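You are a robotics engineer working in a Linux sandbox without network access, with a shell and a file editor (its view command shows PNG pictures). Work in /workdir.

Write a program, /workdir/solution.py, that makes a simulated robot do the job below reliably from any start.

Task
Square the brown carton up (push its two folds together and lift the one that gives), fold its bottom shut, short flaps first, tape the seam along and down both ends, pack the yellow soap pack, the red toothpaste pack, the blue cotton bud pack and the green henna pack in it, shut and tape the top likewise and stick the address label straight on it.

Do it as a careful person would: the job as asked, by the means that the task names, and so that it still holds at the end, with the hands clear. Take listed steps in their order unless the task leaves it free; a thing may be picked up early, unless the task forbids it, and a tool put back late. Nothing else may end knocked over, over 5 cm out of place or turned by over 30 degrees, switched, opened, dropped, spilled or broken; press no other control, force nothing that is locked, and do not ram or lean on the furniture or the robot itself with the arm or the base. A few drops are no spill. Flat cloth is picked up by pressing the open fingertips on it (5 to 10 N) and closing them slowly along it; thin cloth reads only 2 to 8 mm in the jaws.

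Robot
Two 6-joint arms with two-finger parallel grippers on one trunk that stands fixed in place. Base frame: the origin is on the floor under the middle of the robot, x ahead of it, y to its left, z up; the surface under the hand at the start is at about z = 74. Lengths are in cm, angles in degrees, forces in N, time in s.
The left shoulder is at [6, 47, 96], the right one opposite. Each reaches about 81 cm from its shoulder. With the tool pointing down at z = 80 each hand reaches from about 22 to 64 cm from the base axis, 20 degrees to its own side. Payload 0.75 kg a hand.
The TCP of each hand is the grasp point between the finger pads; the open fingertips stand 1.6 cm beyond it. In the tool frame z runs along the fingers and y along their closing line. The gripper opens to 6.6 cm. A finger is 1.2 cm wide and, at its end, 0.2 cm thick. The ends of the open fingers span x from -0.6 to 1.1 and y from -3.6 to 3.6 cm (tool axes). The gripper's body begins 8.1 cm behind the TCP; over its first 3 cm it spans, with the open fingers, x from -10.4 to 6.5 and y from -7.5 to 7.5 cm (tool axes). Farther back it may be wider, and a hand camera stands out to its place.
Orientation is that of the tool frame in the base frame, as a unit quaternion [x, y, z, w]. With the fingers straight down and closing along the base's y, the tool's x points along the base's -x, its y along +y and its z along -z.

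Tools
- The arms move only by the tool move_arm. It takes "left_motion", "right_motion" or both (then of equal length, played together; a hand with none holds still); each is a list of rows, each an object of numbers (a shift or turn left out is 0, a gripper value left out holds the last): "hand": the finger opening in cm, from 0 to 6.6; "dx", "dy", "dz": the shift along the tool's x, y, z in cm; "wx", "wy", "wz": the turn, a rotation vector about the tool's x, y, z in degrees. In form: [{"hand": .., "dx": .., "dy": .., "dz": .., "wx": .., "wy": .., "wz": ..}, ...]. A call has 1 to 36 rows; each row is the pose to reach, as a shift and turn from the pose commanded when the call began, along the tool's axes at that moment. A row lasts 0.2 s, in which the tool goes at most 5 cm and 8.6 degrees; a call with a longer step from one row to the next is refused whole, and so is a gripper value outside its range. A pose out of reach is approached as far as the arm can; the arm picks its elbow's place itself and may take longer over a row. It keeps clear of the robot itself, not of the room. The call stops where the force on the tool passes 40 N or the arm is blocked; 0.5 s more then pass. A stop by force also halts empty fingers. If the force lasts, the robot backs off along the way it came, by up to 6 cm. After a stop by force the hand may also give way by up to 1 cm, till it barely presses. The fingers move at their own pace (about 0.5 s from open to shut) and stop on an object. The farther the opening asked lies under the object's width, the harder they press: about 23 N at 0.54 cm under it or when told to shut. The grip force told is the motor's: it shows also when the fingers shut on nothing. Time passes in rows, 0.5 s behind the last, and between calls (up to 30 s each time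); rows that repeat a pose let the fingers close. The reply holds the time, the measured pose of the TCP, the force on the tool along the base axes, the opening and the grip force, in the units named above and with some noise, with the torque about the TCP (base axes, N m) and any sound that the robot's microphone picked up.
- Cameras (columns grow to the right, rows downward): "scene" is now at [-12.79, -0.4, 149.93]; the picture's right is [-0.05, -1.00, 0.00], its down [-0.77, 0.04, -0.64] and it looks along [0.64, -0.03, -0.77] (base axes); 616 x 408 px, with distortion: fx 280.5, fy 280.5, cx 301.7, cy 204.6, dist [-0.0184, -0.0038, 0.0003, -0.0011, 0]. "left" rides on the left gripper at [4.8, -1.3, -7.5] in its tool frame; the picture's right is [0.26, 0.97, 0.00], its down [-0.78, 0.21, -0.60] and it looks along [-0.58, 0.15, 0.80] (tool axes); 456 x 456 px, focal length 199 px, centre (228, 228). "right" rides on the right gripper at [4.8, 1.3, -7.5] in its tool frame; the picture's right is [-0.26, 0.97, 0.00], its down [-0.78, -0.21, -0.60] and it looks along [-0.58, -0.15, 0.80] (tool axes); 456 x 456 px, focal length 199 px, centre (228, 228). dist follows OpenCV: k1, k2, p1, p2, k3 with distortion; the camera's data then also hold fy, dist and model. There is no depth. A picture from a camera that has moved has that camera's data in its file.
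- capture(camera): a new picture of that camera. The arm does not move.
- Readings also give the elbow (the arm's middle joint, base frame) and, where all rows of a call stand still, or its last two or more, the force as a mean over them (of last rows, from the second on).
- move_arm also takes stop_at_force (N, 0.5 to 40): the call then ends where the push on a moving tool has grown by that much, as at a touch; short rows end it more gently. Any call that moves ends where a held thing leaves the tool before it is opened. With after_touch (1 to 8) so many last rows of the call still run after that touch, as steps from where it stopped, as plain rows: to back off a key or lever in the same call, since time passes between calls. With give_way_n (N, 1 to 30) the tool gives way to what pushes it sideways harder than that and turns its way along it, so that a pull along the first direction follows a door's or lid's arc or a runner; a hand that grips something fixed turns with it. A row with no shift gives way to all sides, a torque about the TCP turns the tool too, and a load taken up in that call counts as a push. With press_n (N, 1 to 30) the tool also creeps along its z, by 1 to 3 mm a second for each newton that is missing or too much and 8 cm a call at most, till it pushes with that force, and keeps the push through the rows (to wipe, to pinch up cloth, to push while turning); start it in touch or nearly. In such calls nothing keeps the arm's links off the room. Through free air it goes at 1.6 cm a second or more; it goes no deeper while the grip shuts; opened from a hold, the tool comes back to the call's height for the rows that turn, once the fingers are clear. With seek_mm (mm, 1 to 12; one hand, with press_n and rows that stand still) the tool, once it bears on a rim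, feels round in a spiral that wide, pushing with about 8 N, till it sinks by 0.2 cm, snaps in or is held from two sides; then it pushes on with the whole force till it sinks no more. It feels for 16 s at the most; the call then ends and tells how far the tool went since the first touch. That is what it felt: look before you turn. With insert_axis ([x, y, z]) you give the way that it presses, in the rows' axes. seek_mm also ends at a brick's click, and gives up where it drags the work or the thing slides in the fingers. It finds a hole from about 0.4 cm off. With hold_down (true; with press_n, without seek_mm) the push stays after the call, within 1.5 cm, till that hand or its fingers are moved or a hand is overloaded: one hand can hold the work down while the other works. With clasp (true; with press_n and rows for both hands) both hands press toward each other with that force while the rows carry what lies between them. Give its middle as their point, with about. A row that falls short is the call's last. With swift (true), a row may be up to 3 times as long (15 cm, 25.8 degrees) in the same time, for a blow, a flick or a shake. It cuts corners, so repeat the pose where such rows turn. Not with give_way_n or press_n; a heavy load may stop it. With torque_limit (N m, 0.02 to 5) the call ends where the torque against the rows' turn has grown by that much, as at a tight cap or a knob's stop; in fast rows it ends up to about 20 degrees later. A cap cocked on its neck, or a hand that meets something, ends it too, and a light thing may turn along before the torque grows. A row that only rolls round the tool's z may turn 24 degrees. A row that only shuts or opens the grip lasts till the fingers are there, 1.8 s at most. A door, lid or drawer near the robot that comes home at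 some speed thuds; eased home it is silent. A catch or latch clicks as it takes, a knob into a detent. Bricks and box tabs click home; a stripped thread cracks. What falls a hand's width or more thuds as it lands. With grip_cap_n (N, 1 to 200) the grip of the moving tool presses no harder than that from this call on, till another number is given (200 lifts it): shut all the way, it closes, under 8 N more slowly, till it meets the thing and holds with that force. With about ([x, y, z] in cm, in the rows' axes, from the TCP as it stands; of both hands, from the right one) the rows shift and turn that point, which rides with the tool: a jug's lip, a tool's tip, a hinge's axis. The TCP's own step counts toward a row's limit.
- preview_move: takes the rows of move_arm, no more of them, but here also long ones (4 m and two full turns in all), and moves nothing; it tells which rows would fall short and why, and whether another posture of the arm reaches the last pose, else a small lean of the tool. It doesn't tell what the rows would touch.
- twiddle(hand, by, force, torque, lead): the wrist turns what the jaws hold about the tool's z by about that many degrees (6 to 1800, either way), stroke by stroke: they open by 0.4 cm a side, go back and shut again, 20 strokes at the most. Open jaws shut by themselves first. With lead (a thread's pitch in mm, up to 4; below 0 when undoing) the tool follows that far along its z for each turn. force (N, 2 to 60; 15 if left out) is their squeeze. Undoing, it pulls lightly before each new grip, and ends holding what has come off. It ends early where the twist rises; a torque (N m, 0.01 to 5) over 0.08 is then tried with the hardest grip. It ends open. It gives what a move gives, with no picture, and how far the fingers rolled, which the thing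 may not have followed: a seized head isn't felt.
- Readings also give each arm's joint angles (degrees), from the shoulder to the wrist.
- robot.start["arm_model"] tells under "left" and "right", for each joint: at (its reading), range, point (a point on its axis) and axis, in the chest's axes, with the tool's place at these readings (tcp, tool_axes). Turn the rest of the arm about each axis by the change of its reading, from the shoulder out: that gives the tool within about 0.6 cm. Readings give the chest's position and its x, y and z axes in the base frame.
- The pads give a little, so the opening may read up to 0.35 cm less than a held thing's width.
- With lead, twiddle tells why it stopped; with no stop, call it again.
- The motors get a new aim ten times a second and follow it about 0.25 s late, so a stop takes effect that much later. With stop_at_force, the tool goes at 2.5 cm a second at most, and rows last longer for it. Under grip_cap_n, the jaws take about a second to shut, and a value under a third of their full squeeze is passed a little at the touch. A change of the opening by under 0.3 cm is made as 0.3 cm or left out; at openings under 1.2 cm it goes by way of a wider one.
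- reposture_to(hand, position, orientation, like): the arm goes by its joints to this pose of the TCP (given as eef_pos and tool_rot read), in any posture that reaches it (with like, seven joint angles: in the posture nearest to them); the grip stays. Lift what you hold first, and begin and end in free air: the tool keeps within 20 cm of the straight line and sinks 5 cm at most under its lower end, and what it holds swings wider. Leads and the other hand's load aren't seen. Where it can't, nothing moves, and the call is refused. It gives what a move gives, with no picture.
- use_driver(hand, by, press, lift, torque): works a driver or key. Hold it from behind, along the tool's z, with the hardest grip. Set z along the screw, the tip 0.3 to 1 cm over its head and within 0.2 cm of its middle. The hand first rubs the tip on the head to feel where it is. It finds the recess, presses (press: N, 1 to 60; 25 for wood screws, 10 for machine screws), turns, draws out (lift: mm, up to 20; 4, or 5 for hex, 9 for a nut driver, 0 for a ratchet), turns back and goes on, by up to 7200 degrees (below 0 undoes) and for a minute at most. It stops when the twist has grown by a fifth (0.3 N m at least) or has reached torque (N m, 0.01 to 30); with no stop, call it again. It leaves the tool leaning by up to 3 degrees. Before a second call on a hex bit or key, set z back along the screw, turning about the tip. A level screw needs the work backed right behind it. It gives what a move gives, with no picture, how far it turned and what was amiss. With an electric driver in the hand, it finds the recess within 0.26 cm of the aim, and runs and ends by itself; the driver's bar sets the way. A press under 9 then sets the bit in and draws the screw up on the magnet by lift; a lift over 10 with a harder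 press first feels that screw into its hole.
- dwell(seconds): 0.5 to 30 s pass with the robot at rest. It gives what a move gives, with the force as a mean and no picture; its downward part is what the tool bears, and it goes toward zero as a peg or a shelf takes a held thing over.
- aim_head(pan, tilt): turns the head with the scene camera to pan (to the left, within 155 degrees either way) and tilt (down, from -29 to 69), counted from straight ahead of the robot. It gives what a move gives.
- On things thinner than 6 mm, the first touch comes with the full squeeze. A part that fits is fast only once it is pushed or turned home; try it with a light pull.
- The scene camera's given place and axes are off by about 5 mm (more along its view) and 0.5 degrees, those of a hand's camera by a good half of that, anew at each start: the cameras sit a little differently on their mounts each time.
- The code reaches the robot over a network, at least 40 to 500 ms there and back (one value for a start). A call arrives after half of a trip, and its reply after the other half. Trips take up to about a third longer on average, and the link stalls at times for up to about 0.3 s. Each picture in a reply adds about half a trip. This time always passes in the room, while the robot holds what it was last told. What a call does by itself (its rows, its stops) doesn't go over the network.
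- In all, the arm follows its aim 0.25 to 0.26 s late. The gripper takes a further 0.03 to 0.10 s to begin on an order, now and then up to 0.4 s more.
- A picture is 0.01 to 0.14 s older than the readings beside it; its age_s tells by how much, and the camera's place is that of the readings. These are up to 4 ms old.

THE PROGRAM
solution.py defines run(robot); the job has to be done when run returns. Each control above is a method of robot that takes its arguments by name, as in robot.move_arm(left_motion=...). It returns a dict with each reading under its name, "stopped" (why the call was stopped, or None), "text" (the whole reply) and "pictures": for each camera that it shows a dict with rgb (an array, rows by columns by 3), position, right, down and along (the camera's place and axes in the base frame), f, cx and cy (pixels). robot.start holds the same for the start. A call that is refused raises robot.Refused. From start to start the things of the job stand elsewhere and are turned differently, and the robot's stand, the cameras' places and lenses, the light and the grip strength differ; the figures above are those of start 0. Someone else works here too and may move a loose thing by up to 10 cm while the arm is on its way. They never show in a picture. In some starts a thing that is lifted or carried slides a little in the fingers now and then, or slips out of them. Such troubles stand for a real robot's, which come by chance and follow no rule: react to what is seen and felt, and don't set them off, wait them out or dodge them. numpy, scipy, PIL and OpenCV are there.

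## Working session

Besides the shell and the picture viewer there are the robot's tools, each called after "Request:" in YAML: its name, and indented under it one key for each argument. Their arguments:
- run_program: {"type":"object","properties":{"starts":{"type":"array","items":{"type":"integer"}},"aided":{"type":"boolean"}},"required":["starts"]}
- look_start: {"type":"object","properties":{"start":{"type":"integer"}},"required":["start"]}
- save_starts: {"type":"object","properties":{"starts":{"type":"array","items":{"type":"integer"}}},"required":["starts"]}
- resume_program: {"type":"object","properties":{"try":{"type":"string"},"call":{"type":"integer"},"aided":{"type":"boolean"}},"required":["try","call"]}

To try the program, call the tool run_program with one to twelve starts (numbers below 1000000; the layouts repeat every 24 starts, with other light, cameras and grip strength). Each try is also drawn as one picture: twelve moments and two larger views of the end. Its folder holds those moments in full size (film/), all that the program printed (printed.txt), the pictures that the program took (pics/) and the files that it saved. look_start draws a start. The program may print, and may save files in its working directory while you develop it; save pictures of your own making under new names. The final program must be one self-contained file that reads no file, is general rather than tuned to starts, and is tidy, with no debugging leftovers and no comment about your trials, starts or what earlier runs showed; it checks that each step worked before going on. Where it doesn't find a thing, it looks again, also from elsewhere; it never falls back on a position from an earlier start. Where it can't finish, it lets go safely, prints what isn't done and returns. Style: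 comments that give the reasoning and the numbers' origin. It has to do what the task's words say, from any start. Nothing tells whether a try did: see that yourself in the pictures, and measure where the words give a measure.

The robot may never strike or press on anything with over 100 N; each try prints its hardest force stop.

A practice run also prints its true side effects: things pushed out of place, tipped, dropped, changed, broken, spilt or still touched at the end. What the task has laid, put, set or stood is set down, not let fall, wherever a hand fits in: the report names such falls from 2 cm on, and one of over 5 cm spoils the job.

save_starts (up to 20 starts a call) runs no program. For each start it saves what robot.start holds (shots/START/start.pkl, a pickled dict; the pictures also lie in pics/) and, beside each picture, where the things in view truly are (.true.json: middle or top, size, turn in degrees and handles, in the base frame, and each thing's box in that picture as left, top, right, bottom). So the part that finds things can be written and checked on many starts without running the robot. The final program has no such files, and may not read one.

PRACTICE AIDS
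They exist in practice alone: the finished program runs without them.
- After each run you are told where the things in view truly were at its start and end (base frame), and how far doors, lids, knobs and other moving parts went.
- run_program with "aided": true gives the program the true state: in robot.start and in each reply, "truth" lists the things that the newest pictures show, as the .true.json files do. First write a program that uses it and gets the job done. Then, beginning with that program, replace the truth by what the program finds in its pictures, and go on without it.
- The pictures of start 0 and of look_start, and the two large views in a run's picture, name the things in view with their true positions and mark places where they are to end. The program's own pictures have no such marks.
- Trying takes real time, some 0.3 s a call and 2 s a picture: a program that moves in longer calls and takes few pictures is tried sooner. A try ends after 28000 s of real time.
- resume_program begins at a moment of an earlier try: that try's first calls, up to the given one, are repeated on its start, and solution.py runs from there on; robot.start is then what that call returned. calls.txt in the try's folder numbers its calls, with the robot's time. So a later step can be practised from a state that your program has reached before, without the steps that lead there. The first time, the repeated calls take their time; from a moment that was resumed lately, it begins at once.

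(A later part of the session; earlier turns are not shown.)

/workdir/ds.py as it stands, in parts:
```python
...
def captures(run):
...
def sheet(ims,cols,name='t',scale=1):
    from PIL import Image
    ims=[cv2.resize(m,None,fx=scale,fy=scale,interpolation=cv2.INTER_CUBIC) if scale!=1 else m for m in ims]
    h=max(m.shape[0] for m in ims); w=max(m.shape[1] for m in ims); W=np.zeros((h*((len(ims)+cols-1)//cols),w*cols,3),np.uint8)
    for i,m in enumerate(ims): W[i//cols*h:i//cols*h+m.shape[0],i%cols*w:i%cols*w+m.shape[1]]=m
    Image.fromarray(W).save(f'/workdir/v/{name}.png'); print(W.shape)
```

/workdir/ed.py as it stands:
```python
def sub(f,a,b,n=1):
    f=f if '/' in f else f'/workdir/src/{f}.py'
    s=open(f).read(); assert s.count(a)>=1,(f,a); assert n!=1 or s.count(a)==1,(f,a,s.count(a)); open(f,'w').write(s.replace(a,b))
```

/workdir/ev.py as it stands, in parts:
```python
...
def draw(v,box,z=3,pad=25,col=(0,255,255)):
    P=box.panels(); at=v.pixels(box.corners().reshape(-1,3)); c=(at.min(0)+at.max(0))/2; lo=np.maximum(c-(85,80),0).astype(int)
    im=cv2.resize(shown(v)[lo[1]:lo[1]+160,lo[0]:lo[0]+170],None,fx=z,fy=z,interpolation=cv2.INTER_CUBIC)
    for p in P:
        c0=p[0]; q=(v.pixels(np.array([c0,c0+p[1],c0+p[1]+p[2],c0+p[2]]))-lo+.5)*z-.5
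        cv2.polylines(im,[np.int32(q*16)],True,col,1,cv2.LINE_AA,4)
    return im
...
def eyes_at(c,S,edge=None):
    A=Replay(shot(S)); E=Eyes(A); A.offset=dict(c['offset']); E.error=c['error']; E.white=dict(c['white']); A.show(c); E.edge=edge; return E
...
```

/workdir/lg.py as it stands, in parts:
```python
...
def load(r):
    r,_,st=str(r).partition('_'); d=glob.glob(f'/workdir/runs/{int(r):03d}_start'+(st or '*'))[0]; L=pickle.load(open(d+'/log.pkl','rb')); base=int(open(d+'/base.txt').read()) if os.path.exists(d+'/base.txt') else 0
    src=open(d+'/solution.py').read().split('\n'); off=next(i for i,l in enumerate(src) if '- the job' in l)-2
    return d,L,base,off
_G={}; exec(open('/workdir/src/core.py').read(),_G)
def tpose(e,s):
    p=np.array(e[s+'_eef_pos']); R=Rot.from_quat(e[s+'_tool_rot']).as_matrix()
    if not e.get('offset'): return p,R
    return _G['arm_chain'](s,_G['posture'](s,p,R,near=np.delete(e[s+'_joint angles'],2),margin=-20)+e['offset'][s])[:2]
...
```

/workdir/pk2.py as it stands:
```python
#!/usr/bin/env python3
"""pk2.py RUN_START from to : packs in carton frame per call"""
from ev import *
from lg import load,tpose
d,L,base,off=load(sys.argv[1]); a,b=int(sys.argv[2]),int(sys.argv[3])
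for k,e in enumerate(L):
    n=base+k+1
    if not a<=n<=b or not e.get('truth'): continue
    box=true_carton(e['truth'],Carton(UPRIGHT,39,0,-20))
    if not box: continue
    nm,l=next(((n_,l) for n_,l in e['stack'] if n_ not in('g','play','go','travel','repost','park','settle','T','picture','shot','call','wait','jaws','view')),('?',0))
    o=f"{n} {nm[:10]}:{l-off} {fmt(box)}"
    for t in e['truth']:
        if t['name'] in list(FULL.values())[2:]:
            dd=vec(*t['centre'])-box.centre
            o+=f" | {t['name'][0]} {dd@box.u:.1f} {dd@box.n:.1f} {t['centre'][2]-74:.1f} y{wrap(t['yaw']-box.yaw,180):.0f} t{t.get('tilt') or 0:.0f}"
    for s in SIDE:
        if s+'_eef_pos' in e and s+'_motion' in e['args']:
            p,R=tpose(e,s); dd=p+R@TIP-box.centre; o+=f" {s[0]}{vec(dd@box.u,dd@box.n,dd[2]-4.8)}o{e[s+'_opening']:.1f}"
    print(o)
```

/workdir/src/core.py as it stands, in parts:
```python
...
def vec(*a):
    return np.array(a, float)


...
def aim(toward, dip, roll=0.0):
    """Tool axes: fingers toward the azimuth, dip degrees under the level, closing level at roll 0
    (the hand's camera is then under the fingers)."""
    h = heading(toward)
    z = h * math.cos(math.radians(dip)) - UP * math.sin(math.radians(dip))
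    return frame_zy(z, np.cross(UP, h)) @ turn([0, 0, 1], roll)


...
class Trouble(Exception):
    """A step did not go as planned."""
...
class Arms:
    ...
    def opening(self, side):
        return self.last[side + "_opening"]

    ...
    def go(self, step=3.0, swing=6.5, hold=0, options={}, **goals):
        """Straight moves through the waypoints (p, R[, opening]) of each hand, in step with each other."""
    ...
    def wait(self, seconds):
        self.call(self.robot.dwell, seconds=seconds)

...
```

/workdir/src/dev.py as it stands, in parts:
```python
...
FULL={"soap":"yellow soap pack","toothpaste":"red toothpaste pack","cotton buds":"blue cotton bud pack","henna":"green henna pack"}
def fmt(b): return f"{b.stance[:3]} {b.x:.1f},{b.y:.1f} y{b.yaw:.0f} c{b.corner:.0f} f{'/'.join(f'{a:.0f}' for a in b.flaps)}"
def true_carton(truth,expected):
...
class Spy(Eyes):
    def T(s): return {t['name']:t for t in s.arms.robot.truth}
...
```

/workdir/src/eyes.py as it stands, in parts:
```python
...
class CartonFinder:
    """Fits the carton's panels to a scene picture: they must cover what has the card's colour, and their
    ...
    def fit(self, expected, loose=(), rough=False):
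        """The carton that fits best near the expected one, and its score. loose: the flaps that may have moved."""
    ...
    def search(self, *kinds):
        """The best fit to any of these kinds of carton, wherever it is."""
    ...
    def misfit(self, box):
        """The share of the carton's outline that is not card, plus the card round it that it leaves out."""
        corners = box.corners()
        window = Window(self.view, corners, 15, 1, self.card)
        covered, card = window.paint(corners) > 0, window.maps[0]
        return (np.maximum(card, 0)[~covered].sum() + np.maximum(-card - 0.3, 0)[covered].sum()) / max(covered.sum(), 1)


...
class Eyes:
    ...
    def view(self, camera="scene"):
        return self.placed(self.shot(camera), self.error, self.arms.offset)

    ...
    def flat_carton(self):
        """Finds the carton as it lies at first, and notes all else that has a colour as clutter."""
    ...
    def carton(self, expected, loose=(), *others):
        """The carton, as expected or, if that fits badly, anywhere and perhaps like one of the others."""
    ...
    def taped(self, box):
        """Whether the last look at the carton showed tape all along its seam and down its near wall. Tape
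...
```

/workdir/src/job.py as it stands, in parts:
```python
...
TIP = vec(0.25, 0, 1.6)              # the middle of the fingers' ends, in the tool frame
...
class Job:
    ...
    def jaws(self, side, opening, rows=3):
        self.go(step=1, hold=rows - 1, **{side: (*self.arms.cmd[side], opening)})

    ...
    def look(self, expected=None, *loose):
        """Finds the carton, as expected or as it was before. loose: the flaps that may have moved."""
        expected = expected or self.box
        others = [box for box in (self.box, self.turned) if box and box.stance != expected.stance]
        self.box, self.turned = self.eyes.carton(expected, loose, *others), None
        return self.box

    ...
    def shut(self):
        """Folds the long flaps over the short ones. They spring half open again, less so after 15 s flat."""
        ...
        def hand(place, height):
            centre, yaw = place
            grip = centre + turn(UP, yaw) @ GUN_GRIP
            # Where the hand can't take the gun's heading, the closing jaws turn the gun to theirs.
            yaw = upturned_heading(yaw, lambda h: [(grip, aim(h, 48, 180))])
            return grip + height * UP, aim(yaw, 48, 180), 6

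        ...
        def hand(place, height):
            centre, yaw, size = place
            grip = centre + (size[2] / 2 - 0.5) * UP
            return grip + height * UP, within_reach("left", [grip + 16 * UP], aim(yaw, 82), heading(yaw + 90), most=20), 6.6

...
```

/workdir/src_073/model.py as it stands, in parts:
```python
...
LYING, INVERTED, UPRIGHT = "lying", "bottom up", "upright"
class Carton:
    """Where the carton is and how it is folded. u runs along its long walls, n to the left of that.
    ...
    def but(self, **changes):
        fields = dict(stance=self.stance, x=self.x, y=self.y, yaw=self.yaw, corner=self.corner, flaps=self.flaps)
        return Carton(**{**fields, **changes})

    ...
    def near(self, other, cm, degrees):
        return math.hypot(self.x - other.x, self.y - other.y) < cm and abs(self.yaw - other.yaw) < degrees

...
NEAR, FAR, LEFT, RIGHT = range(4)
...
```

```bash
cd /workdir && cat > pk3.py <<'E'
#!/usr/bin/env python3
"""pk3.py RUN : packs' u through the top short flaps"""
from ev import *
from lg import load,tpose
for R_ in sys.argv[1:]:
  for d in sorted(glob.glob(f'/workdir/runs/{int(R_):03d}_start*')):
    r=R_+'_'+d.split('start')[-1]; d,L,base,off=load(r); o=[]; oo=''
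    for k,e in enumerate(L):
        names=[n for n,_ in e['stack']]
        if 'fold_top_short_flaps' in names and e.get('truth'):
            box=true_carton(e['truth'],Carton(UPRIGHT,39,0,-20)); T={t['name']:t for t in e['truth']}
            if box and FULL['cotton buds'] in T:
                o.append(f"{(vec(*T[FULL['cotton buds']]['centre'])-box.centre)@box.u:.1f}"+(f"/{box.flaps[0]:.0f}/{box.flaps[1]:.0f}" if len(o)>2 else ''))
            if 'jaws' in names: oo+=f" o{e['right_opening']:.1f}"
    print(r,' '.join(o[2:]),oo)
E
python3 -W ignore pk3.py 74 73
```

```text
74_13 -2.4 -2.4/104/9 -2.3/104/122 -2.3/104/170 -2.2/104/172 -2.1/104/103  o0.7
74_18 -2.4 -2.3/104/9 -2.3/104/121 -2.3/104/169 -2.3/104/170 -2.3/104/102  o0.7
74_25 -2.2 -2.2/104/11 -2.1/104/118 -2.1/103/172 -2.0/104/172 -2.1/104/172 -2.0/104/172 -2.0/104/104  o0.5 o0.5 o0.5
74_26 -1.5 -1.5/104/10 -1.5/104/121 -1.5/104/167 -1.5/104/168 -1.5/104/101  o0.7
74_27 -2.6 -2.7/104/7 -0.3/104/108 -0.2/104/108 -0.2/104/108 -0.1/104/64 0.2/62/59 0.2/62/59 0.2/62/59 0.2/106/59 0.8/106/122 3.0/106/167 3.1/106/169 0.1/106/112 -0.2/63/101 -0.2/63/101 -0.2/63/101 -0.1/104/101 -0.0/104/125 -0.0/103/172 -0.0/104/172 -0.1/104/172 0.0/104/172 -0.0/104/110  o2.1 o0.8 o0.6 o0.6 o0.6
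74_28 -2.1 -2.1/104/10 -2.1/104/118 -2.1/103/170 -2.1/104/166 -2.0/104/168 -2.0/104/170 -1.9/104/103  o0.7 o0.8 o0.7
74_30 -2.4 -2.4/104/8 -2.4/104/119 -2.4/103/167 -2.3/103/167 -2.3/104/172 -2.3/103/166 -2.3/104/166 -2.3/104/166 -2.2/104/166 -2.2/104/99  o0.7 o0.7 o0.5 o0.7 o0.7 o0.7
74_31 -1.5 -1.6/104/11 -1.5/104/123 -1.4/103/172 -1.5/103/168 -1.5/104/172 -1.4/104/172 -1.4/104/172 -1.2/104/105  o0.6 o0.8 o0.6 o0.6
74_32 -2.2 -2.2/104/10 -2.2/104/125 -2.1/103/172 -2.1/104/172 -2.1/104/172 -2.1/104/172 -2.1/104/104  o0.6 o0.6 o0.6
74_35 -1.6 -1.7/104/7 -1.7/104/121 -1.6/103/172 -1.5/103/172 -1.5/104/172 -1.5/104/168 -1.4/104/167 -1.3/104/102  o0.5 o0.5 o0.5 o0.7
74_39 -2.1 -2.0/104/8 -2.0/104/125 -1.9/103/172 -2.0/104/172 -1.9/104/172 -1.9/104/172 -1.8/104/104  o0.6 o0.6 o0.6
74_40 -2.0 -1.9/104/9 -2.0/104/121 -1.9/103/172 -1.8/104/172 -1.8/104/172 -1.8/104/172 -1.7/104/104  o0.5 o0.5 o0.5
73_0 -2.6 -2.6/104/117 -2.4/103/172 -2.5/104/172 -2.5/104/172 -2.3/104/172 -2.3/104/104  o0.6 o0.6 o0.6
73_10 -2.2 -2.2/104/123 -2.1/103/172 -2.1/104/172 -2.1/104/172 -2.2/104/172 -2.1/104/104  o0.5 o0.5 o0.5
73_11 -2.2 -2.1/104/124 -2.1/103/172 -2.0/104/172 -2.0/104/172 -2.0/104/172 -1.9/104/104  o0.6 o0.6 o0.6
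73_12 -2.1 -2.1/104/125 -2.0/103/172 -2.1/104/172 -2.1/104/172 -2.0/104/172 -2.0/104/104  o0.5 o0.5 o0.5
73_13  
73_14 -2.2 -2.1/104/121 -2.1/103/172 -2.1/104/172 -2.0/104/172 -2.1/104/172 -2.0/104/104  o0.5 o0.5 o0.5
73_17 -2.4 -2.3/104/124 -2.3/103/172 -2.3/104/172 -2.3/104/172 -2.4/104/172 -2.4/104/104  o0.6 o0.6 o0.6
73_18 -1.8 -1.8/104/123 -1.8/103/172 -1.8/104/172 -1.8/104/172 -1.7/104/172 -1.7/104/104  o0.6 o0.6 o0.6
73_19 -1.8 -1.8/104/120 -1.8/103/172 -1.8/104/172 -1.7/104/172 -1.6/104/172 -1.5/104/104  o0.6 o0.6 o0.6
```

```bash
cd /workdir && cat > mv2.py <<'E'
#!/usr/bin/env python3
"""mv2.py RUN : first displacement of each loose thing, and what the robot was doing"""
from lg import *
for R_ in sys.argv[1:]:
  for d in sorted(glob.glob(f'/workdir/runs/{int(R_):03d}_start*')):
    r=R_+'_'+d.split('start')[-1]; d,L,base,off=load(r); first={}; done=set(); o=[]
    for k,e in enumerate(L):
        for t in e.get('truth',[]):
            n=t['name']
            if 'centre' not in t or n.startswith('brown carton ') or n in done: continue
            c=np.array(t['centre']); first.setdefault(n,c)
            if np.linalg.norm(c-first[n])>1.2:
                done.add(n); nm=next((n_ for n_,l in e['stack'] if n_ not in('g','play','go','travel','repost','park','settle','T','picture','shot','call','wait','jaws','view')),'?')
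                dz=c[2]-first[n][2]
                if not (nm in('take_pack','take_gun','take_label') and dz>1) and not (n=='brown carton' and nm in('slide_flat','lift_fold')): o.append(f"{n}@{k+1}:{nm}{c-first[n]}")
    print(r,*o)
E
python3 -W ignore mv2.py 74 73 72 71 2>&1 | cut -c1-250
```

```text
74_13 brown carton@93:carton[ -6.2 -11.7   0. ]
74_18 brown carton@73:carton[-9.7 -0.7  0. ]
74_25 brown carton@74:carton[-7.4  0.1  0. ]
74_26 brown carton@75:carton[-7.7  0.1  0. ]
74_27 brown carton@96:carton[ -6.1 -10.1   0. ]
74_28 brown carton@92:carton[ -9.9 -10.5   0. ]
74_30 brown carton@75:carton[-8.  -0.6  0. ]
74_31 brown carton@73:carton[-5.8  1.3  0. ]
74_32 brown carton@73:carton[-10.7  -1.1   0. ]
74_35 brown carton@75:carton[-1.7 -0.6  0. ]
74_39 brown carton@74:carton[-7.1  0.   0. ]
74_40 brown carton@74:carton[-6.9  0.7  0. ]
73_0 brown carton@94:carton[ -5.2 -11.1   0. ]
73_10 brown carton@75:carton[-6.1  0.6  0. ]
73_11 brown carton@75:carton[-1.7 -0.2  0. ] red tape gun@143:take_gun[-1.2 -0.5  0. ]
73_12 brown carton@73:carton[-3.6  0.6  0. ]
73_13 brown carton@94:carton[ -6.6 -11.7   0. ]
73_14 brown carton@94:carton[-11.8 -12.8   0. ]
73_17 brown carton@73:carton[-1.7  0.2  0. ]
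73_18 brown carton@73:carton[-9.6 -0.7  0. ]
73_19 brown carton@75:carton[-9.7 -0.2  0. ]
Traceback (most recent call last):
  File "/workdir/mv2.py", line 6, in <module>
    r=R_+'_'+d.split('start')[-1]; d,L,base,off=load(r); first={}; done=set(); o=[]
                                                ~~~~^^^
  File "/workdir/lg.py", line 7, in load
    r,_,st=str(r).partition('_'); d=glob.glob(f'/workdir/runs/{int(r):03d}_start'+(st or '*'))[0]; L=pickle.load(open(d+'/log.pkl','rb')); base=int(open(d+'/base.txt').read()) if os.path.exists(d+'/base.txt') else 0
                                                                                                                 ~~~~^^^^^^^^^^^^^^^^^^^
FileNotFoundError: [Errno 2] No such file or directory: '/workdir/runs/072_start0/log.pkl'
```

```bash
cd /workdir && cat runs/074_start35/printed.txt | cut -c1-300 | head -40; cat ds.py | head -40; python3 -W ignore pk2.py 74_35 328 350 | cut -c1-170
```

```text
#0@0 cal 0.85 #1@44 #2@95 #3@110 #4@122 tail ###########.. 1 #5@178 #6@194    upr 39.0,-3.3 y-20 c94 f0/0/-52/-50 TRUE upr 39.4,-3.3 y-18 c90 f0/0/-53/-50 t0
   upr 39.1,-3.7 y-20 c94 f0/0/-52/-50 TRUE upr 39.5,-3.7 y-18 c90 f0/0/-53/-50 t0
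#7@306 folding the long flaps: stopped in row 20 (right hand): the force on the tool passed its limit at 40 N (the readings are from after the stop); the commanded pose is now the measured one
   upr 36.5,-3.4 y-108 c93 f13/14/-0/48 TRUE upr 39.5,-7.5 y-193 c93 f102/62/6/48 t0
moving the carton: the left hand can't reach [49. -7. 90.]
   upr 36.7,-3.4 y-107 c93 f13/15/3/52 TRUE upr 39.6,-7.6 y-192 c90 f102/15/6/52 t0
moving the carton: the left hand can't reach [49. -7. 90.]
   upr 36.6,-3.4 y-106 c94 f14/16/3/38 TRUE upr 39.6,-7.6 y-192 c90 f102/16/6/38 t0
moving the carton: the left hand can't reach [49. -6. 90.]
   upr 36.9,-3.5 y-108 c94 f14/16/4/37 TRUE upr 39.6,-7.6 y-192 c90 f102/16/6/37 t0
folding the long flaps: moving the carton did not work
   upr 36.7,-3.4 y-107 c94 f15/16/3/38 TRUE upr 39.5,-7.4 y-193 c93 f102/16/6/38 t0
moving the carton: the left hand can't reach [49. -7. 90.]
   upr 36.8,-3.4 y-107 c94 f15/16/4/37 TRUE upr 39.6,-7.6 y-192 c90 f102/16/6/37 t0
moving the carton: the left hand can't reach [46. -6. 82.]
   upr 37.0,-3.4 y-108 c94 f15/16/5/37 TRUE upr 39.6,-7.6 y-192 c90 f102/16/6/37 t0
moving the carton: the left hand can't reach [46. -6. 82.]
   upr 36.8,-3.4 y-107 c94 f15/16/4/36 TRUE upr 39.6,-7.6 y-192 c90 f102/16/6/36 t0
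folding the long flaps: moving the carton did not work
   upr 36.9,-3.5 y-108 c94 f13/16/5/35 TRUE upr 39.6,-7.6 y-192 c90 f102/16/6/35 t0
taping: folding the long flaps did not work
   upr 37.2,-3.6 y-109 c95 f13/16/6/33 TRUE upr 39.5,-7.4 y-193 c93 f102/16/6/33 t0
moving the carton: the left hand can't reach [46. -6. 82.]
   upr 37.4,-3.7 y-109 c95 f11/17/7/21 TRUE upr 39.6,-7.6 y-192 c90 f102/17/6/21 t0
moving the carton: the left hand can't reach [46. -6. 82.]
   upr 37.6,-3.8 y-110 c96 f11/17/8/20 TRUE upr 39.5,-7.4 y-193 c93 f102/17/6/20 t0
moving the carton: the left hand can't reach [47. -6. 82.]
   upr 37.7,-3.8 y-110 c97 f12/17/8/20 TRUE upr 39.6,-7.6 y-192 c90 f102/17/6/20 t0
folding the long flaps: moving the carton did not work
   upr 37.3,-3.7 y-109 c97 f12/17/6/20 TRUE upr 39.6,-7.6 y-192 c90 f102/17/6/20 t0
moving the carton: the left hand can't reach [46. -6. 82.]
   upr 37.5,-3.7 y-111 c97 f12/17/6/20 TRUE upr 39.6,-7.6 y-192 c90 f102/17/6/20 t0
moving the carton: the left hand can't reach [46. -6. 82.]
   upr 37.3,-3.7 y-110 c96 f11/17/6/21 TRUE upr 39.5,-7.4 y-193 c93 f102/17/6/21 t0
moving the carton: the left hand can't reach [46. -6. 82.]
   upr 37.3,-3.7 y-110 c96 f12/17/5/24 TRUE upr 39.6,-7.6 y-192 c90 f102/17/6/24 t0
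folding the long flaps: moving the carton did not work
   upr 37.2,-3.7 y-110 c97 f12/16/6/22 TRUE upr 39.6,-7.6 y-192 c90 f102/16/6/22 t0
moving the carton: the left hand can't reach [46. -6. 82.]
   upr 37.3,-3.6 y-110 c96 f11/16/6/21 TRUE upr 39.5,-7.4 y-193 c93 f102/16/6/21 t0
"""dataset: captures of the logged runs"""
import pickle,glob,os,cv2,numpy as np
def captures(run):
    r,_,st=str(run).partition('_'); d=glob.glob(f'/workdir/runs/{int(r):03d}_start'+(st or '*'))[0]; L=pickle.load(open(d+'/log.pkl','rb')); base=int(open(d+'/base.txt').read()) if os.path.exists(d+'/base.txt') else 0
    last=None; out=[]
    for k,e in enumerate(L):
        if 'left_eef_pos' in e: last=e
        if e['call']=='capture':
            p=dict(e['pic']); p['rgb']=cv2.imdecode(np.frombuffer(p['rgb'],np.uint8),1)
            names=[n for n,_ in e['stack'] if n not in('g','T','picture','shot','view')]
            nxt=next((x for x in L[k+1:] if 'left_eef_pos' in x),None)
            out.append(dict(n=base+k+1,cam=e['args']['camera'],pic=p,truth=e.get('truth'),last=last,who=names[0],stack=names,expected=e.get('expected'),cmd=e['cmd0'],next=nxt,offset=e.get('offset'),error=e.get('error'),white=e.get('white')))
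    return out
def sheet(ims,cols,name='t',scale=1):
    from PIL import Image
    ims=[cv2.resize(m,None,fx=scale,fy=scale,interpolation=cv2.INTER_CUBIC) if scale!=1 else m for m in ims]
    h=max(m.shape[0] for m in ims); w=max(m.shape[1] for m in ims); W=np.zeros((h*((len(ims)+cols-1)//cols),w*cols,3),np.uint8)
    for i,m in enumerate(ims): W[i//cols*h:i//cols*h+m.shape[0],i%cols*w:i%cols*w+m.shape[1]]=m
    Image.fromarray(W).save(f'/workdir/v/{name}.png'); print(W.shape)
328 ?:-886 upr 38.6,-12.0 y-33 c93 f103/170/-43/0 | b -1.5 3.0 5.6 y-8 t3 | g -2.0 -3.9 5.6 y-1 t0 l[-6.1  2.6 -0.9]o0.0 r[10.5  3.  -2.3]o0.6
329 fold_top_s:495 upr 38.5,-12.0 y-33 c93 f104/172/-43/0 | b -1.5 2.9 5.5 y-8 t2 | g -2.0 -3.9 5.6 y-1 t0 l[-6.2  2.7 -1. ]o0.0 r[10.6  3.  -2.1]o0.5
330 fold_top_s:495 upr 38.6,-12.0 y-33 c93 f104/168/-43/0 | b -1.5 2.8 5.5 y-8 t2 | g -2.0 -3.9 5.6 y-1 t0 r[10.5  3.  -2.1]o0.7
331 fold_top_s:496 upr 38.6,-12.0 y-33 c93 f104/167/-43/0 | b -1.4 2.3 5.6 y-6 t2 | g -2.0 -3.9 5.6 y-1 t0
332 fold_top_s:497 upr 38.5,-12.0 y-33 c93 f104/102/-43/-50 | b -1.3 2.0 5.6 y-4 t2 | g -2.0 -3.9 5.6 y-1 t0 r[11.6  2.4 10.1]o6.0
333 fold_long_:472 upr 38.5,-12.0 y-33 c93 f104/102/-43/-50 | b -1.3 1.6 5.6 y-3 t1 | g -2.0 -3.9 5.6 y-1 t0 r[20.5 -5.9 15.7]o0.0
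334 fold_long_:472 upr 38.5,-12.0 y-33 c93 f104/102/-43/-50 | b -1.3 1.6 5.6 y-2 t1 | g -2.0 -3.9 5.6 y-1 t0
335 fold_long_:472 upr 38.5,-12.0 y-33 c93 f104/102/-43/-50 | b -1.3 1.3 5.6 y-1 t1 | g -2.0 -3.9 5.6 y-1 t0 r[ -3.4 -18.6  12.4]o0.0
336 fold_long_:475 upr 38.5,-12.0 y-33 c93 f104/102/-43/-50 | b -1.1 1.2 5.6 y-1 t1 | g -2.0 -4.0 5.6 y-1 t0 r[ -3.5 -13.8   1.4]o0.0
337 fold_long_:476 upr 39.7,-9.0 y-14 c93 f104/102/-50/42 | b -0.2 0.3 5.6 y1 t2 | g -1.9 -4.7 5.6 y1 t0 r[-3.9 -4.6  3.8]o0.0
338 clear_hand:176 upr 39.7,-8.9 y-14 c93 f103/102/-50/42 | b -0.1 0.3 5.5 y2 t3 | g -1.8 -4.8 5.6 y1 t0 l[-3.7  3.5 -1.7]o0.0 r[-3.9 -4.6  3.8]o0.0
339 clear_hand:182 upr 39.7,-8.9 y-14 c93 f102/102/-50/42 | b -0.1 0.3 5.5 y2 t3 | g -1.8 -4.8 5.6 y1 t0 l[-3.6  3.5 -1.6]o0.0
340 clear_hand:184 upr 39.5,-8.1 y-11 c93 f82/102/-50/38 | b -0.1 0.3 5.5 y2 t3 | g -1.9 -4.8 5.6 y1 t0 l[-6.6  7.7 16.1]o0.0
341 clear_hand:185 upr 39.5,-8.1 y-11 c93 f82/102/-50/38 | b -0.1 0.3 5.5 y2 t3 | g -1.9 -4.8 5.6 y1 t0 l[-9.2 53.5 18.4]o0.0
342 clear_hand:182 upr 39.6,-7.9 y-11 c93 f82/102/-50/36 | b -0.1 0.2 5.5 y1 t3 | g -1.9 -4.8 5.6 y1 t0 r[-3.9 -5.1  3.8]o0.0
343 clear_hand:184 upr 39.5,-7.5 y-13 c93 f62/102/-50/6 | b -0.0 0.3 5.5 y1 t3 | g -1.9 -4.8 5.6 y1 t0 r[ -4.4 -12.4  15.8]o0.0
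344 clear_hand:185 upr 39.5,-7.5 y-13 c93 f62/102/-50/6 | b -0.0 0.3 5.5 y1 t3 | g -1.9 -4.8 5.6 y1 t0 r[  1.3 -12.9  19.7]o0.0
345 clear_hand:185 upr 39.5,-7.5 y-13 c93 f62/102/0/6 | b -0.0 0.3 5.5 y1 t3 | g -1.9 -4.8 5.6 y1 t0
346 clear_hand:185 upr 39.5,-7.5 y-13 c93 f62/102/0/6 | b -0.0 0.3 5.5 y1 t3 | g -1.9 -4.8 5.6 y1 t0 r[  9.1 -36.2  18. ]o0.0
347 carton:-122 upr 39.5,-7.5 y-13 c93 f62/102/0/6 | b -0.0 0.3 5.5 y1 t3 | g -1.9 -4.8 5.6 y1 t0
348 clear_hand:176 upr 39.5,-7.5 y-13 c93 f62/102/0/6 | b -0.0 0.3 5.5 y1 t3 | g -1.9 -4.8 5.6 y1 t0 l[-11.7  52.3  18.3]o0.0 r[  9.2 -36.2  17.9]o0.0
349 clear_hand:185 upr 39.5,-7.5 y-13 c93 f62/102/0/6 | b -0.0 0.3 5.5 y1 t3 | g -1.9 -4.8 5.6 y1 t0 l[-11.5  52.3  18.6]o0.0
350 clear_hand:185 upr 39.6,-7.6 y-12 c90 f0/102/0/6 | b -0.1 0.3 5.5 y0 t3 | g -2.1 -4.7 5.6 y0 t0 r[  9.3 -37.4  18.4]o0.0
```

```bash
cd /workdir && cat > exp/s1.py <<'E'
from ev import *
C=captures('74_35'); 
c0=next(c for c in C if c['who']=='flat_carton' and c['error'] is not None and np.any(c['error']['scene']))
E=eyes_at(c0,11); E.flat_carton(); clutter=E.clutter
ims=[]
for c in [c for c in C if c['who']=='carton' and c['n']>340][:3]:
    E=eyes_at(c,11); E.clutter=clutter; v=E.view(); F=CartonFinder(v,clutter)
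    ex=Carton(*c['expected']); t=true_carton(c['truth'],Carton(UPRIGHT,39,0,-20,flaps=(0,0,-50,0)))
    a=F.fit(ex,(0,1,2,3)); b=F.fit(t,(0,1,2,3)); t0=time.time(); s=F.search(ex)
    print(c['n'],fmt(ex),'|',fmt(a[0]),round(a[1]),round(F.misfit(a[0]),3),'|',fmt(b[0]),round(b[1]),round(F.misfit(b[0]),3),'|',fmt(s[0]),round(s[1]),round(F.misfit(s[0]),3),time.time()-t0)
    ims+=[draw(v,a[0]),draw(v,b[0]),draw(v,s[0])]
sheet(ims[:6],3)
E
python3 -W ignore -c "exec(open('exp/s1.py').read())"
```

```text
347 upr 38.7,-12.0 y-31 c93 f0/0/-52/-50 | upr 38.7,-7.0 y-15 c94 f34/37/-23/-12 4445 0.153 | upr 38.9,-7.5 y-14 c92 f57/95/-51/3 6016 0.033 | upr 36.5,-3.4 y-108 c93 f13/14/-0/48 4565 0.101 7.922622203826904
351 upr 36.5,-3.4 y-108 c93 f13/14/-0/48 | upr 36.7,-3.4 y-107 c93 f13/15/3/52 4662 0.101 | upr 38.9,-7.5 y-14 c92 f44/95/-51/3 5966 0.033 | upr 36.7,-3.5 y-107 c93 f13/16/3/39 4664 0.103 8.638200759887695
355 upr 36.7,-3.4 y-107 c93 f13/15/3/52 | upr 36.6,-3.4 y-106 c94 f14/16/3/38 4682 0.101 | upr 39.0,-7.5 y-14 c93 f43/95/-51/3 5964 0.033 | upr 36.6,-3.5 y-106 c93 f70/16/3/37 4685 0.102 8.60922646522522
(960, 1530, 3)
```

View /workdir/v/t.png

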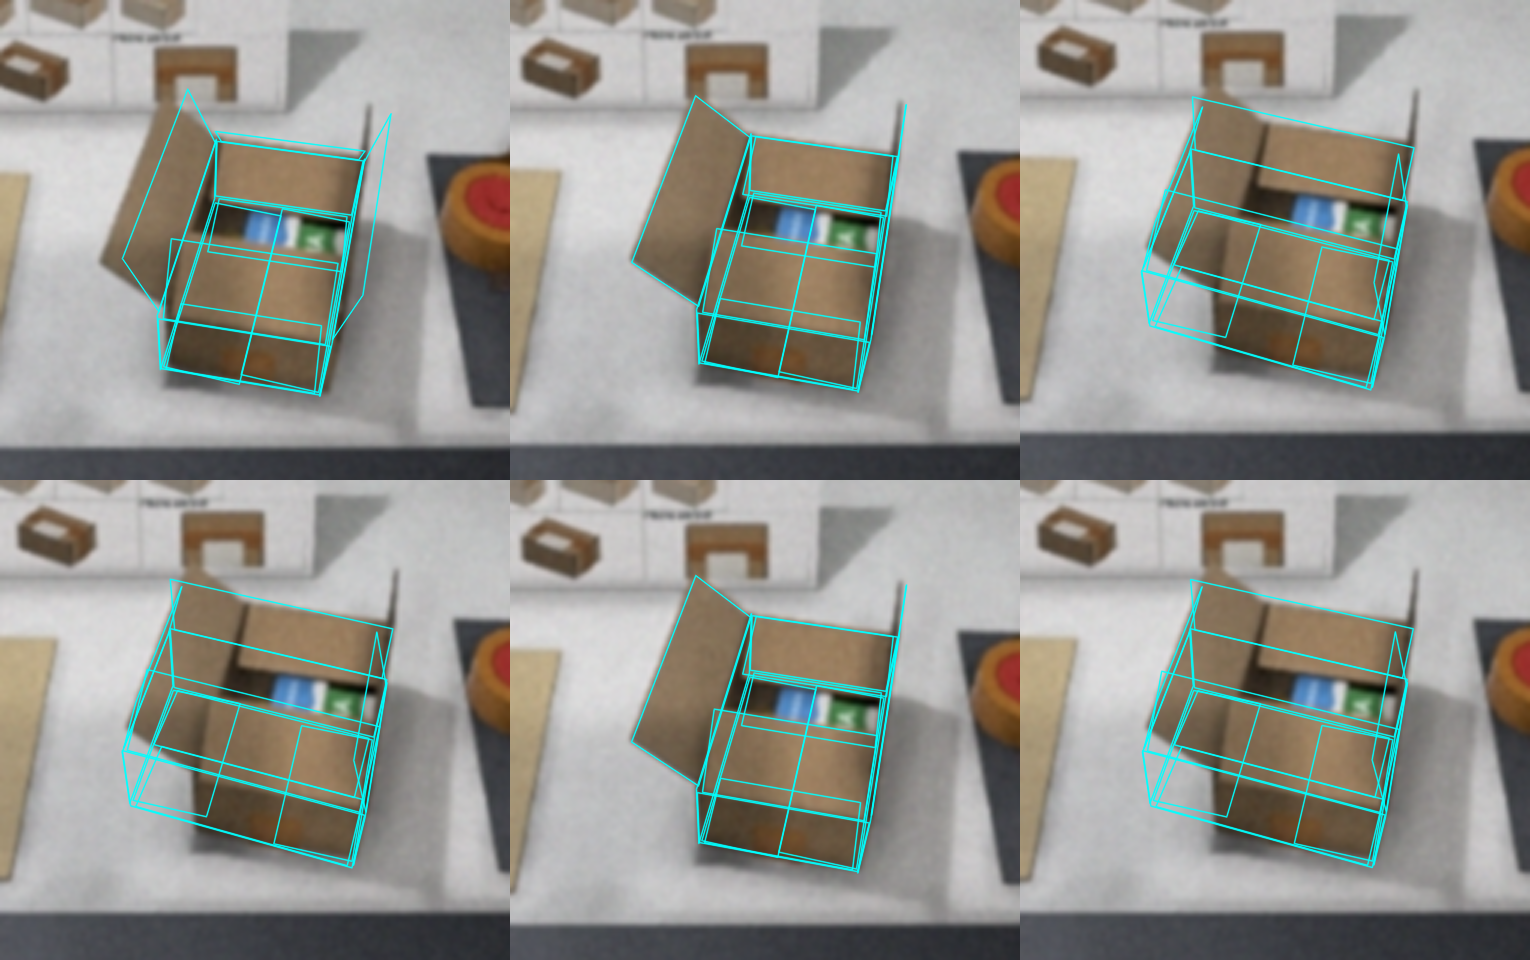

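```bash
cd /workdir && cat > exp/s2.py <<'E'
# search from a wrong expectation, on logged carton pictures
from ev import *
import random
random.seed(int(sys.argv[1])); bad=0;n=0;T=0
for r in sys.argv[2:]:
    C=captures(r); S=int(r.split('_')[1])%24
    c0=next(c for c in C if c['who']=='flat_carton' and c['error'] is not None and np.any(c['error']['scene']))
    E=eyes_at(c0,S); E.flat_carton(); clutter=E.clutter; seen=set()
    for c in [c for c in C if c['who']=='carton' and c['expected']]:
        ex=Carton(*c['expected'])
        if ex.stance==LYING or 'pack' in c['stack'] and 'spread_long_flaps' not in c['stack']: continue
        t=true_carton(c['truth'],ex.but(yaw=ex.yaw if ex.yaw>-100 else -20))
        if not t or t.stance==LYING: continue
        key=(t.stance,tuple(np.round(np.array(t.flaps)/30)))
        if key in seen: continue
        seen.add(key)
        E=eyes_at(c,S); E.clutter=clutter
        fl=random.choice([(0,0,0,0),(0,0,-50,-50),(100,100,54,54)] if t.stance==UPRIGHT else [(0,0,0,0),(100,100,0,0),(100,100,54,54)])
        ex=t.but(x=t.x+random.uniform(-5,5),y=t.y+random.uniform(-7,7),yaw=t.yaw+random.uniform(-30,30),flaps=fl)
        t0=time.time(); b=E.carton(ex,(0,1,2,3)); T+=time.time()-t0; n+=1
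        known=[i for i in range(4) if str(i) not in t.unseen]
        if not b.near(t,1.3,4) or any(abs(min(b.flaps[i],92)-min(t.flaps[i],92))>18 for i in known):
            bad+=1; print(r,c['n'],'ex',fmt(ex),'| got',fmt(b),'| true',fmt(t),t.unseen,flush=True)
print(bad,'of',n,'time',T/n)
E
(python3 -W ignore -c "exec(open('exp/s2.py').read())" 1 74_35 74_13 > /tmp/a.txt &  python3 -W ignore -c "exec(open('exp/s2.py').read())" 2 74_27 74_40 > /tmp/b.txt; wait); cat /tmp/a.txt /tmp/b.txt
```

```text
74_35 131 ex bot 35.6,-18.2 y-12 c90 f0/0/0/0 | got bot 39.4,-11.7 y-31 c88 f87/45/52/54 | true bot 39.6,-11.6 y-32 c90 f95/105/54/53 c02
74_35 347 ex upr 41.3,-0.9 y0 c93 f0/0/-50/-50 | got upr 36.5,-3.5 y75 c93 f18/14/38/2 | true upr 39.5,-7.5 y-13 c93 f62/102/-52/6 2
74_13 409 ex upr 38.5,-8.7 y-38 c92 f0/0/0/0 | got upr 38.7,-12.1 y-32 c93 f-28/100/87/-16 | true upr 38.7,-12.1 y-32 c92 f90/103/90/90 02
3 of 16 time 4.328153491020203
74_27 181 ex bot 42.3,-6.6 y-36 c91 f100/100/0/0 | got bot 39.4,-11.4 y-36 c90 f72/100/94/3 | true bot 39.3,-11.6 y-36 c91 f90/90/91/91 01
74_27 502 ex upr 38.1,-13.0 y-6 c89 f100/100/54/54 | got upr 37.7,-12.6 y-31 c89 f79/87/57/96 | true upr 37.8,-12.9 y-31 c89 f90/104/90/90 0
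74_40 108 ex bot 41.3,-0.4 y-82 c90 f100/100/54/54 | got bot 41.0,-4.8 y-92 c92 f91/-1/5/-5 | true bot 41.1,-4.5 y-91 c90 f0/-0/0/1 
74_40 198 ex upr 38.3,5.7 y-25 c90 f100/100/54/54 | got upr 42.7,-0.6 y-18 c98 f99/19/8/4 | true upr 40.6,-0.0 y-14 c90 f0/0/1/-1 c01
4 of 22 time 5.860706351020119
```

```bash
cd /workdir && cp -r src src_075 && python3 - <<'E'
from ed import sub
sub('eyes','''                shapes = [kind] + [kind.but(flaps=(*kind.flaps[:2], angle, angle)) for angle in (-48, -8, 54)]
''','''                # Long flaps come to rest spread, straight up or half shut.
                rests = ((-48, -48), (-48, 0), (-48, 54), (0, -48), (-8, -8), (54, 54))
                shapes = [kind] + [kind.but(flaps=(*kind.flaps[:2], *long)) for long in rests]
                shapes += [kind.but(flaps=(kind.flaps[NEAR], 100, *long)) for long in rests if kind.flaps[FAR] < 60]
''')
sub('eyes','''        for stance in {kind.stance for kind in kinds}:
            best = sorted((fit for fit in guesses if fit[0].stance == stance), key=lambda fit: -fit[1])[:4]
            fits += [self.fit(guess, () if stance == LYING else (LEFT, RIGHT, NEAR, FAR)) for guess, _ in best]
''','''        for stance in {kind.stance for kind in kinds}:
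            best = sorted((fit for fit in guesses if fit[0].stance == stance), key=lambda fit: -fit[1])[:5]
            fits += [self.fit(guess, () if stance == LYING else (LEFT, RIGHT, NEAR, FAR)) for guess, _ in best]
''')
E
(python3 -W ignore -c "exec(open('exp/s2.py').read())" 1 74_35 74_13 > /tmp/a.txt &  python3 -W ignore -c "exec(open('exp/s2.py').read())" 2 74_27 74_40 > /tmp/b.txt; wait); cat /tmp/a.txt /tmp/b.txt;  python3 -W ignore -c "exec(open('exp/s1.py').read())"
```

```text
74_35 131 ex bot 35.6,-18.2 y-12 c90 f0/0/0/0 | got bot 39.4,-11.7 y-31 c88 f87/45/52/54 | true bot 39.6,-11.6 y-32 c90 f95/105/54/53 c02
74_35 347 ex upr 41.3,-0.9 y0 c93 f0/0/-50/-50 | got upr 39.0,-7.5 y-14 c93 f43/95/-50/3 | true upr 39.5,-7.5 y-13 c93 f62/102/-52/6 2
74_13 409 ex upr 38.5,-8.7 y-38 c92 f0/0/0/0 | got upr 38.7,-12.1 y-32 c93 f-28/100/87/-16 | true upr 38.7,-12.1 y-32 c92 f90/103/90/90 02
3 of 16 time 4.846292868256569
74_27 181 ex bot 42.3,-6.6 y-36 c91 f100/100/0/0 | got bot 39.4,-11.4 y-36 c90 f72/100/94/3 | true bot 39.3,-11.6 y-36 c91 f90/90/91/91 01
74_27 502 ex upr 38.1,-13.0 y-6 c89 f100/100/54/54 | got upr 37.7,-12.6 y-31 c89 f79/87/57/96 | true upr 37.8,-12.9 y-31 c89 f90/104/90/90 0
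74_40 108 ex bot 41.3,-0.4 y-82 c90 f100/100/54/54 | got bot 41.0,-4.8 y-92 c92 f91/-1/5/-5 | true bot 41.1,-4.5 y-91 c90 f0/-0/0/1 
74_40 198 ex upr 38.3,5.7 y-25 c90 f100/100/54/54 | got upr 42.7,-0.6 y-18 c98 f99/19/8/4 | true upr 40.6,-0.0 y-14 c90 f0/0/1/-1 c01
4 of 22 time 6.688930847428062
347 upr 38.7,-12.0 y-31 c93 f0/0/-52/-50 | upr 38.7,-7.0 y-15 c94 f34/37/-23/-12 4445 0.153 | upr 38.9,-7.5 y-14 c92 f57/95/-51/3 6016 0.033 | upr 39.0,-7.5 y-14 c93 f45/94/-50/3 5973 0.031 13.177618980407715
351 upr 36.5,-3.4 y-108 c93 f13/14/-0/48 | upr 36.7,-3.4 y-107 c93 f13/15/3/52 4662 0.101 | upr 38.9,-7.5 y-14 c92 f44/95/-51/3 5966 0.033 | upr 39.0,-7.5 y-14 c92 f48/95/-51/2 5974 0.033 11.122443914413452
355 upr 36.7,-3.4 y-107 c93 f13/15/3/52 | upr 36.6,-3.4 y-106 c94 f14/16/3/38 4682 0.101 | upr 39.0,-7.5 y-14 c93 f43/95/-51/3 5964 0.033 | upr 38.9,-7.5 y-14 c93 f47/95/-51/2 5982 0.034 13.819462537765503
(960, 1530, 3)
```

```bash
cd /workdir && cat > pk4.py <<'E'
#!/usr/bin/env python3
"""pk4.py RUN : left tip, carton shift and the gap between rail and right flap while the top right flap is folded"""
from ev import *
from lg import load,tpose
for R_ in sys.argv[1:]:
  for d in sorted(glob.glob(f'/workdir/runs/{int(R_):03d}_start*')):
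    r=R_+'_'+d.split('start')[-1]; d,L,base,off=load(r); o=[]; on=False; prev=None
    for k,e in enumerate(L):
        names=[n for n,_ in e['stack']]
        if 'fold_top_short_flaps' in names: on=True
        if on and 'fold_long_flaps' in names and e.get('truth') and 'left_eef_pos' in e:
            box=true_carton(e['truth'],Carton(UPRIGHT,39,0,-20))
            if 'travel' not in names:
                p,R=tpose(e,'left'); dd=p+R@TIP-box.centre
                rail=max(((p+R@vec(x,y,-8.1)-box.centre)@box.u) for x in(-2,2) for y in (-7.5,7.5) if (p+R@vec(x,y,-8.1)-box.centre)@box.n<0)
                o.append(f"l{vec(dd@box.u,dd@box.n,dd[2]-4.8)} rail {rail:.1f} box {box.x:.1f},{box.y:.1f},{box.yaw:.0f}")
                if len(o)==2: break
    print(r,' | '.join(o))
E
python3 -W ignore pk4.py 74
```

```text
74_13 l[-6.4  2.8 -1.1] rail -11.5 box 38.7,-12.0,-32 | l[-6.4  2.8 -1.1] rail -11.5 box 38.7,-12.0,-32
74_18 l[-5.6  3.6 -1.1] rail -10.7 box 37.3,-12.5,-33 | l[-5.6  3.6 -1.1] rail -10.8 box 37.3,-12.5,-33
74_25 l[-6.3  3.  -0.9] rail -11.5 box 38.1,-12.4,-32 | l[-6.3  3.  -0.9] rail -11.5 box 38.1,-12.4,-32
74_26 l[-6.5  2.9 -0.7] rail -11.8 box 38.9,-12.4,-32 | l[-6.5  2.8 -0.7] rail -11.8 box 38.9,-12.4,-32
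74_27 l[-6.3  2.6 -1.1] rail -11.9 box 38.8,-11.9,-30 | l[-4.5 -1.6 -1.6] rail -12.0 box 39.4,-5.5,-12
74_28 l[-6.3  2.6 -1. ] rail -11.3 box 38.1,-12.1,-32 | l[-6.3  2.6 -1. ] rail -11.3 box 38.1,-12.0,-32
74_30 l[-6.4  2.3 -1. ] rail -11.6 box 38.4,-11.9,-31 | l[-6.4  2.3 -1. ] rail -11.6 box 38.4,-11.9,-31
74_31 l[-6.4  2.6 -0.8] rail -11.4 box 38.5,-12.0,-33 | l[-5.6  2.8 -1. ] rail -11.6 box 39.2,-10.8,-25
74_32 l[-6.6  2.6 -1. ] rail -11.7 box 38.5,-12.1,-32 | l[-6.6  2.6 -1. ] rail -11.7 box 38.5,-12.1,-32
74_35 l[-6.2  2.6 -1. ] rail -11.3 box 38.5,-12.0,-33 | l[-3.8  3.5 -1.7] rail -11.2 box 39.7,-9.0,-14
74_39 l[-6.5  3.2 -1. ] rail -11.5 box 38.1,-12.2,-32 | l[-6.5  3.2 -1. ] rail -11.5 box 38.1,-12.2,-32
74_40 l[-6.8  2.1 -1. ] rail -11.9 box 42.0,-12.3,-33 | l[-6.8  2.1 -1. ] rail -11.9 box 42.0,-12.3,-33
```

```bash
cd /workdir && python3 - <<'E'
from ed import sub
sub('job','''        box = self.box
        R = aim(box.yaw, 45)

        def on_near_flap''','''        box = self.box
        # The left hand is turned so that its body stays 3 cm clear of where the right flap's corner will pass.
        R = aim(box.yaw - 18, 45)

        def on_near_flap''')
sub('job','''        self.jaws("right", 0.6)
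        self.arms.wait(5)
        self.go(step=1.5, right=[far_hand(0, -2.2, grip) for grip in (2, 4, 6)] + [far_hand(0, 4, 6), far_hand(0, 10, 6)])
''','''        self.jaws("right", 0.6)
        self.arms.wait(5)
        # Wall and flap together are 0.7 cm thick.
        pinched = self.arms.opening("right") < 1.3
        self.go(step=1.5, right=[far_hand(0, -2.2, grip) for grip in (2, 4, 6)] + [far_hand(0, 4, 6), far_hand(0, 10, 6)])
        if not pinched:
            raise Trouble("a pack is in the far flap's way")
''')
sub('job','''        self.go(step=1, left=[hand(4, 0, 6), hand(2, 7, 5.5), hand(0, press, 5)])
''','''        self.go(step=1, left=[hand(4, 0, 6), hand(2, 7, 5.5), hand(0, press, 5)])
        self.box = box.but(flaps=(90,) * 4)
''')
sub('job','''            self.look(self.box.but(flaps=(90, 90, 90, 90)))
''','''            self.look()
''')
E
grep -n "def sub" -A8 ed.py; sed -n 1,200p runs/074_start27/printed.txt | cut -c1-250;  sed -n 1,200p runs/074_start30/printed.txt | cut -c1-250; sed -n 1,12p runs/074_start39/printed.txt | cut -c1-250
```

```text
1:def sub(f,a,b,n=1):
2-    f=f if '/' in f else f'/workdir/src/{f}.py'
3-    s=open(f).read(); assert s.count(a)>=1,(f,a); assert n!=1 or s.count(a)==1,(f,a,s.count(a)); open(f,'w').write(s.replace(a,b))
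#0@0 cal 0.85 #1@44 #2@97    bot 37.8,-5.0 y-92 c91 f0/0/0/0 TRUE bot 37.8,-5.1 y-96 c94 f0/-0/0/0 t0
#3@112 #4@124 tail ############. 1 #5@182 #6@198 #7@302 folding the long flaps: stopped in row 22 (left hand): the force on the tool passed its limit at 40 N (the readings are from after the stop); the commanded pose is now the measured one
   upr 36.2,-6.4 y-41 c84 f62/58/-14/-9 TRUE upr 36.1,-6.8 y-40 c89 f62/59/-14/-10 t0
folding the long flaps: stopped in row 20 (right hand): the force on the tool passed its limit at 44 N (the readings are from after the stop); the commanded pose is now the measured one
tail ############# 1 #8@503 label [ 0.  -4.1  0.6]
DONE
#0@0 cal 0.84 #1@44 #2@95 #3@110 #4@122 taping: stopped in row 3 (right hand): the held thing left the tool; the commanded pose is now the measured one
tail ############. 1 #5@201 #6@217 #7@330 tail ############# 1 #8@430 label [ 0.4 -3.8 -0.6]
DONE
#0@0 cal 0.83 #1@44 #2@94 #3@109 #4@121 tail ###########.. 1 #5@179 #6@195 #7@307 tail ###.......... 0 tail ###.......... 0 taping: stopped in row 3 (right hand): the held thing left the tool; the commanded pose is now the measured one
tail ###.......... 0 FAILED taping did not work
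```

```bash
cd /workdir && cat > exp/s3.py <<'E'
from ev import *
for d in sorted(glob.glob('/workdir/runs/07[34]_start*')):
    r=d.split('/')[-1][1:3]+'_'+d.split('start')[-1]; C=captures(r); S=int(r.split('_')[1])%24; o=''
    c0=next(c for c in C if c['who']=='flat_carton' and c['error'] is not None and np.any(c['error']['scene']))
    E=eyes_at(c0,S); E.flat_carton(); clutter=E.clutter
    K=[c for c in C if c['who']=='carton' and c['expected'] and c['expected'][0]!=LYING]
    for c in K:
        ex=Carton(*c['expected'])
        if ex.stance==UPRIGHT and ex.flaps[2]<40 or 'label' in c['stack'] or ex.stance==INVERTED and ex.flaps[0]<50: continue
        E=eyes_at(c,S); E.clutter=clutter; E.latest=E.view(); b=CartonFinder(E.latest,clutter).fit(ex)[0]
        o+=f" {c['n']}{ex.stance[0]}{ex.flaps[2]:.0f}:{int(E.taped(b))}"
    print(r,o,flush=True)
E
python3 -W ignore -c "exec(open('exp/s3.py').read())"
```

```text
73_0  121b0:0 130b54:0 177b90:1 356u54:0 405u90:1 420u90:1
73_10  121b0:0 130b54:0 177b90:1 340u54:0 391u90:1 406u90:1
73_11  122b0:0 131b54:0 152b53:0 198b90:1 364u54:0 415u90:1 430u90:1
73_12  117b0:0 126b54:0 174b90:1 337u54:0 390u90:1 405u90:1
73_13  121b0:0 130b54:0
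73_14  121b0:0 130b54:0 180b90:1 357u54:0 410u90:1 425u90:1
73_17  119b0:0 128b54:0 174b90:1 346u54:0 397u90:1 412u90:1
73_18  119b0:0 128b54:0 178b90:1 344u54:0
73_19  121b0:0 130b54:0 178b90:1 342u54:0 393u90:1 408u90:1
74_13  122b0:0 132b54:0 182b90:1 356u54:0 409u90:1 424u90:1
74_18  120b0:0 130b54:0 182b90:1 348u54:0 404u90:1 419u90:1
74_25  122b0:0 132b54:0 179b90:1 343u54:0 394u90:1 409u90:1
74_26  121b0:0 131b54:0 179b90:1 339u54:0 390u90:1 405u90:1
74_27  123b0:0 133b54:0 181b90:1 449u54:0 502u90:1 517u90:1
74_28  120b0:0 130b54:0 181b90:1 341u54:0 397u90:1 412u90:1
74_30  121b0:0 131b54:0 152b52:0 200b90:1 377u54:0 429u90:1 444u90:1
74_31  120b0:0 130b54:0 179b90:1 345u54:0 358u45:0 412u90:1 427u90:1
74_32  120b0:0 130b54:0 178b90:1 356u54:0 408u90:1 459u90:1 511u90:1
74_35  121b0:0 131b54:0 177b90:1
74_39  120b0:0 130b54:0 178b90:1 350u54:0 403u90:1 455u90:1 476u90:1
74_40  124b0:0 134b54:0 182b90:1 342u54:0 395u90:1 407u90:1
```

```bash
cd /workdir && cat > gs.py <<'E'
from lg import *
for R_ in sys.argv[1:]:
  for d in sorted(glob.glob(f'/workdir/runs/{int(R_):03d}_start*')):
    r=R_+'_'+d.split('start')[-1]; d,L,base,off=load(r)
    for k,e in enumerate(L):
        names=[n for n,_ in e['stack']]
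        if 'take_gun' in names and 'jaws' in names and 'jaws' not in [n for n,_ in L[k+1]['stack']]:
            g=lambda e:next((t for t in e.get('truth',[]) if 'gun' in t['name']),None)
            a=g(e); p,R=tpose(e,'right'); o=f"{r} {k+1} o{e['right_opening']:.2f} f{e['right_finger_force']:.0f}"
            if a:
                rel=_G['turn']([0,0,1],-a['yaw'])@(p-np.array(a['centre'])); o+=f" at{rel} dy{_G['azimuth'](R[:,2])-a['yaw']:.0f}"
            e2=L[k+1]; b=g(e2); o+=f" -> o{e2['right_opening']:.2f} f{e2['right_finger_force']:.0f} {e2['stopped'][:40] if e2['stopped'] else ''}"
            if b: o+=f" z{b['centre'][2]:.1f} t{b.get('tilt')}"
            print(o)
E
python3 -W ignore gs.py 74
```

```text
Traceback (most recent call last):
  File "/workdir/gs.py", line 11, in <module>
    rel=_G['turn']([0,0,1],-a['yaw'])@(p-np.array(a['centre'])); o+=f" at{rel} dy{_G['azimuth'](R[:,2])-a['yaw']:.0f}"
        ^^
NameError: name '_G' is not defined
```

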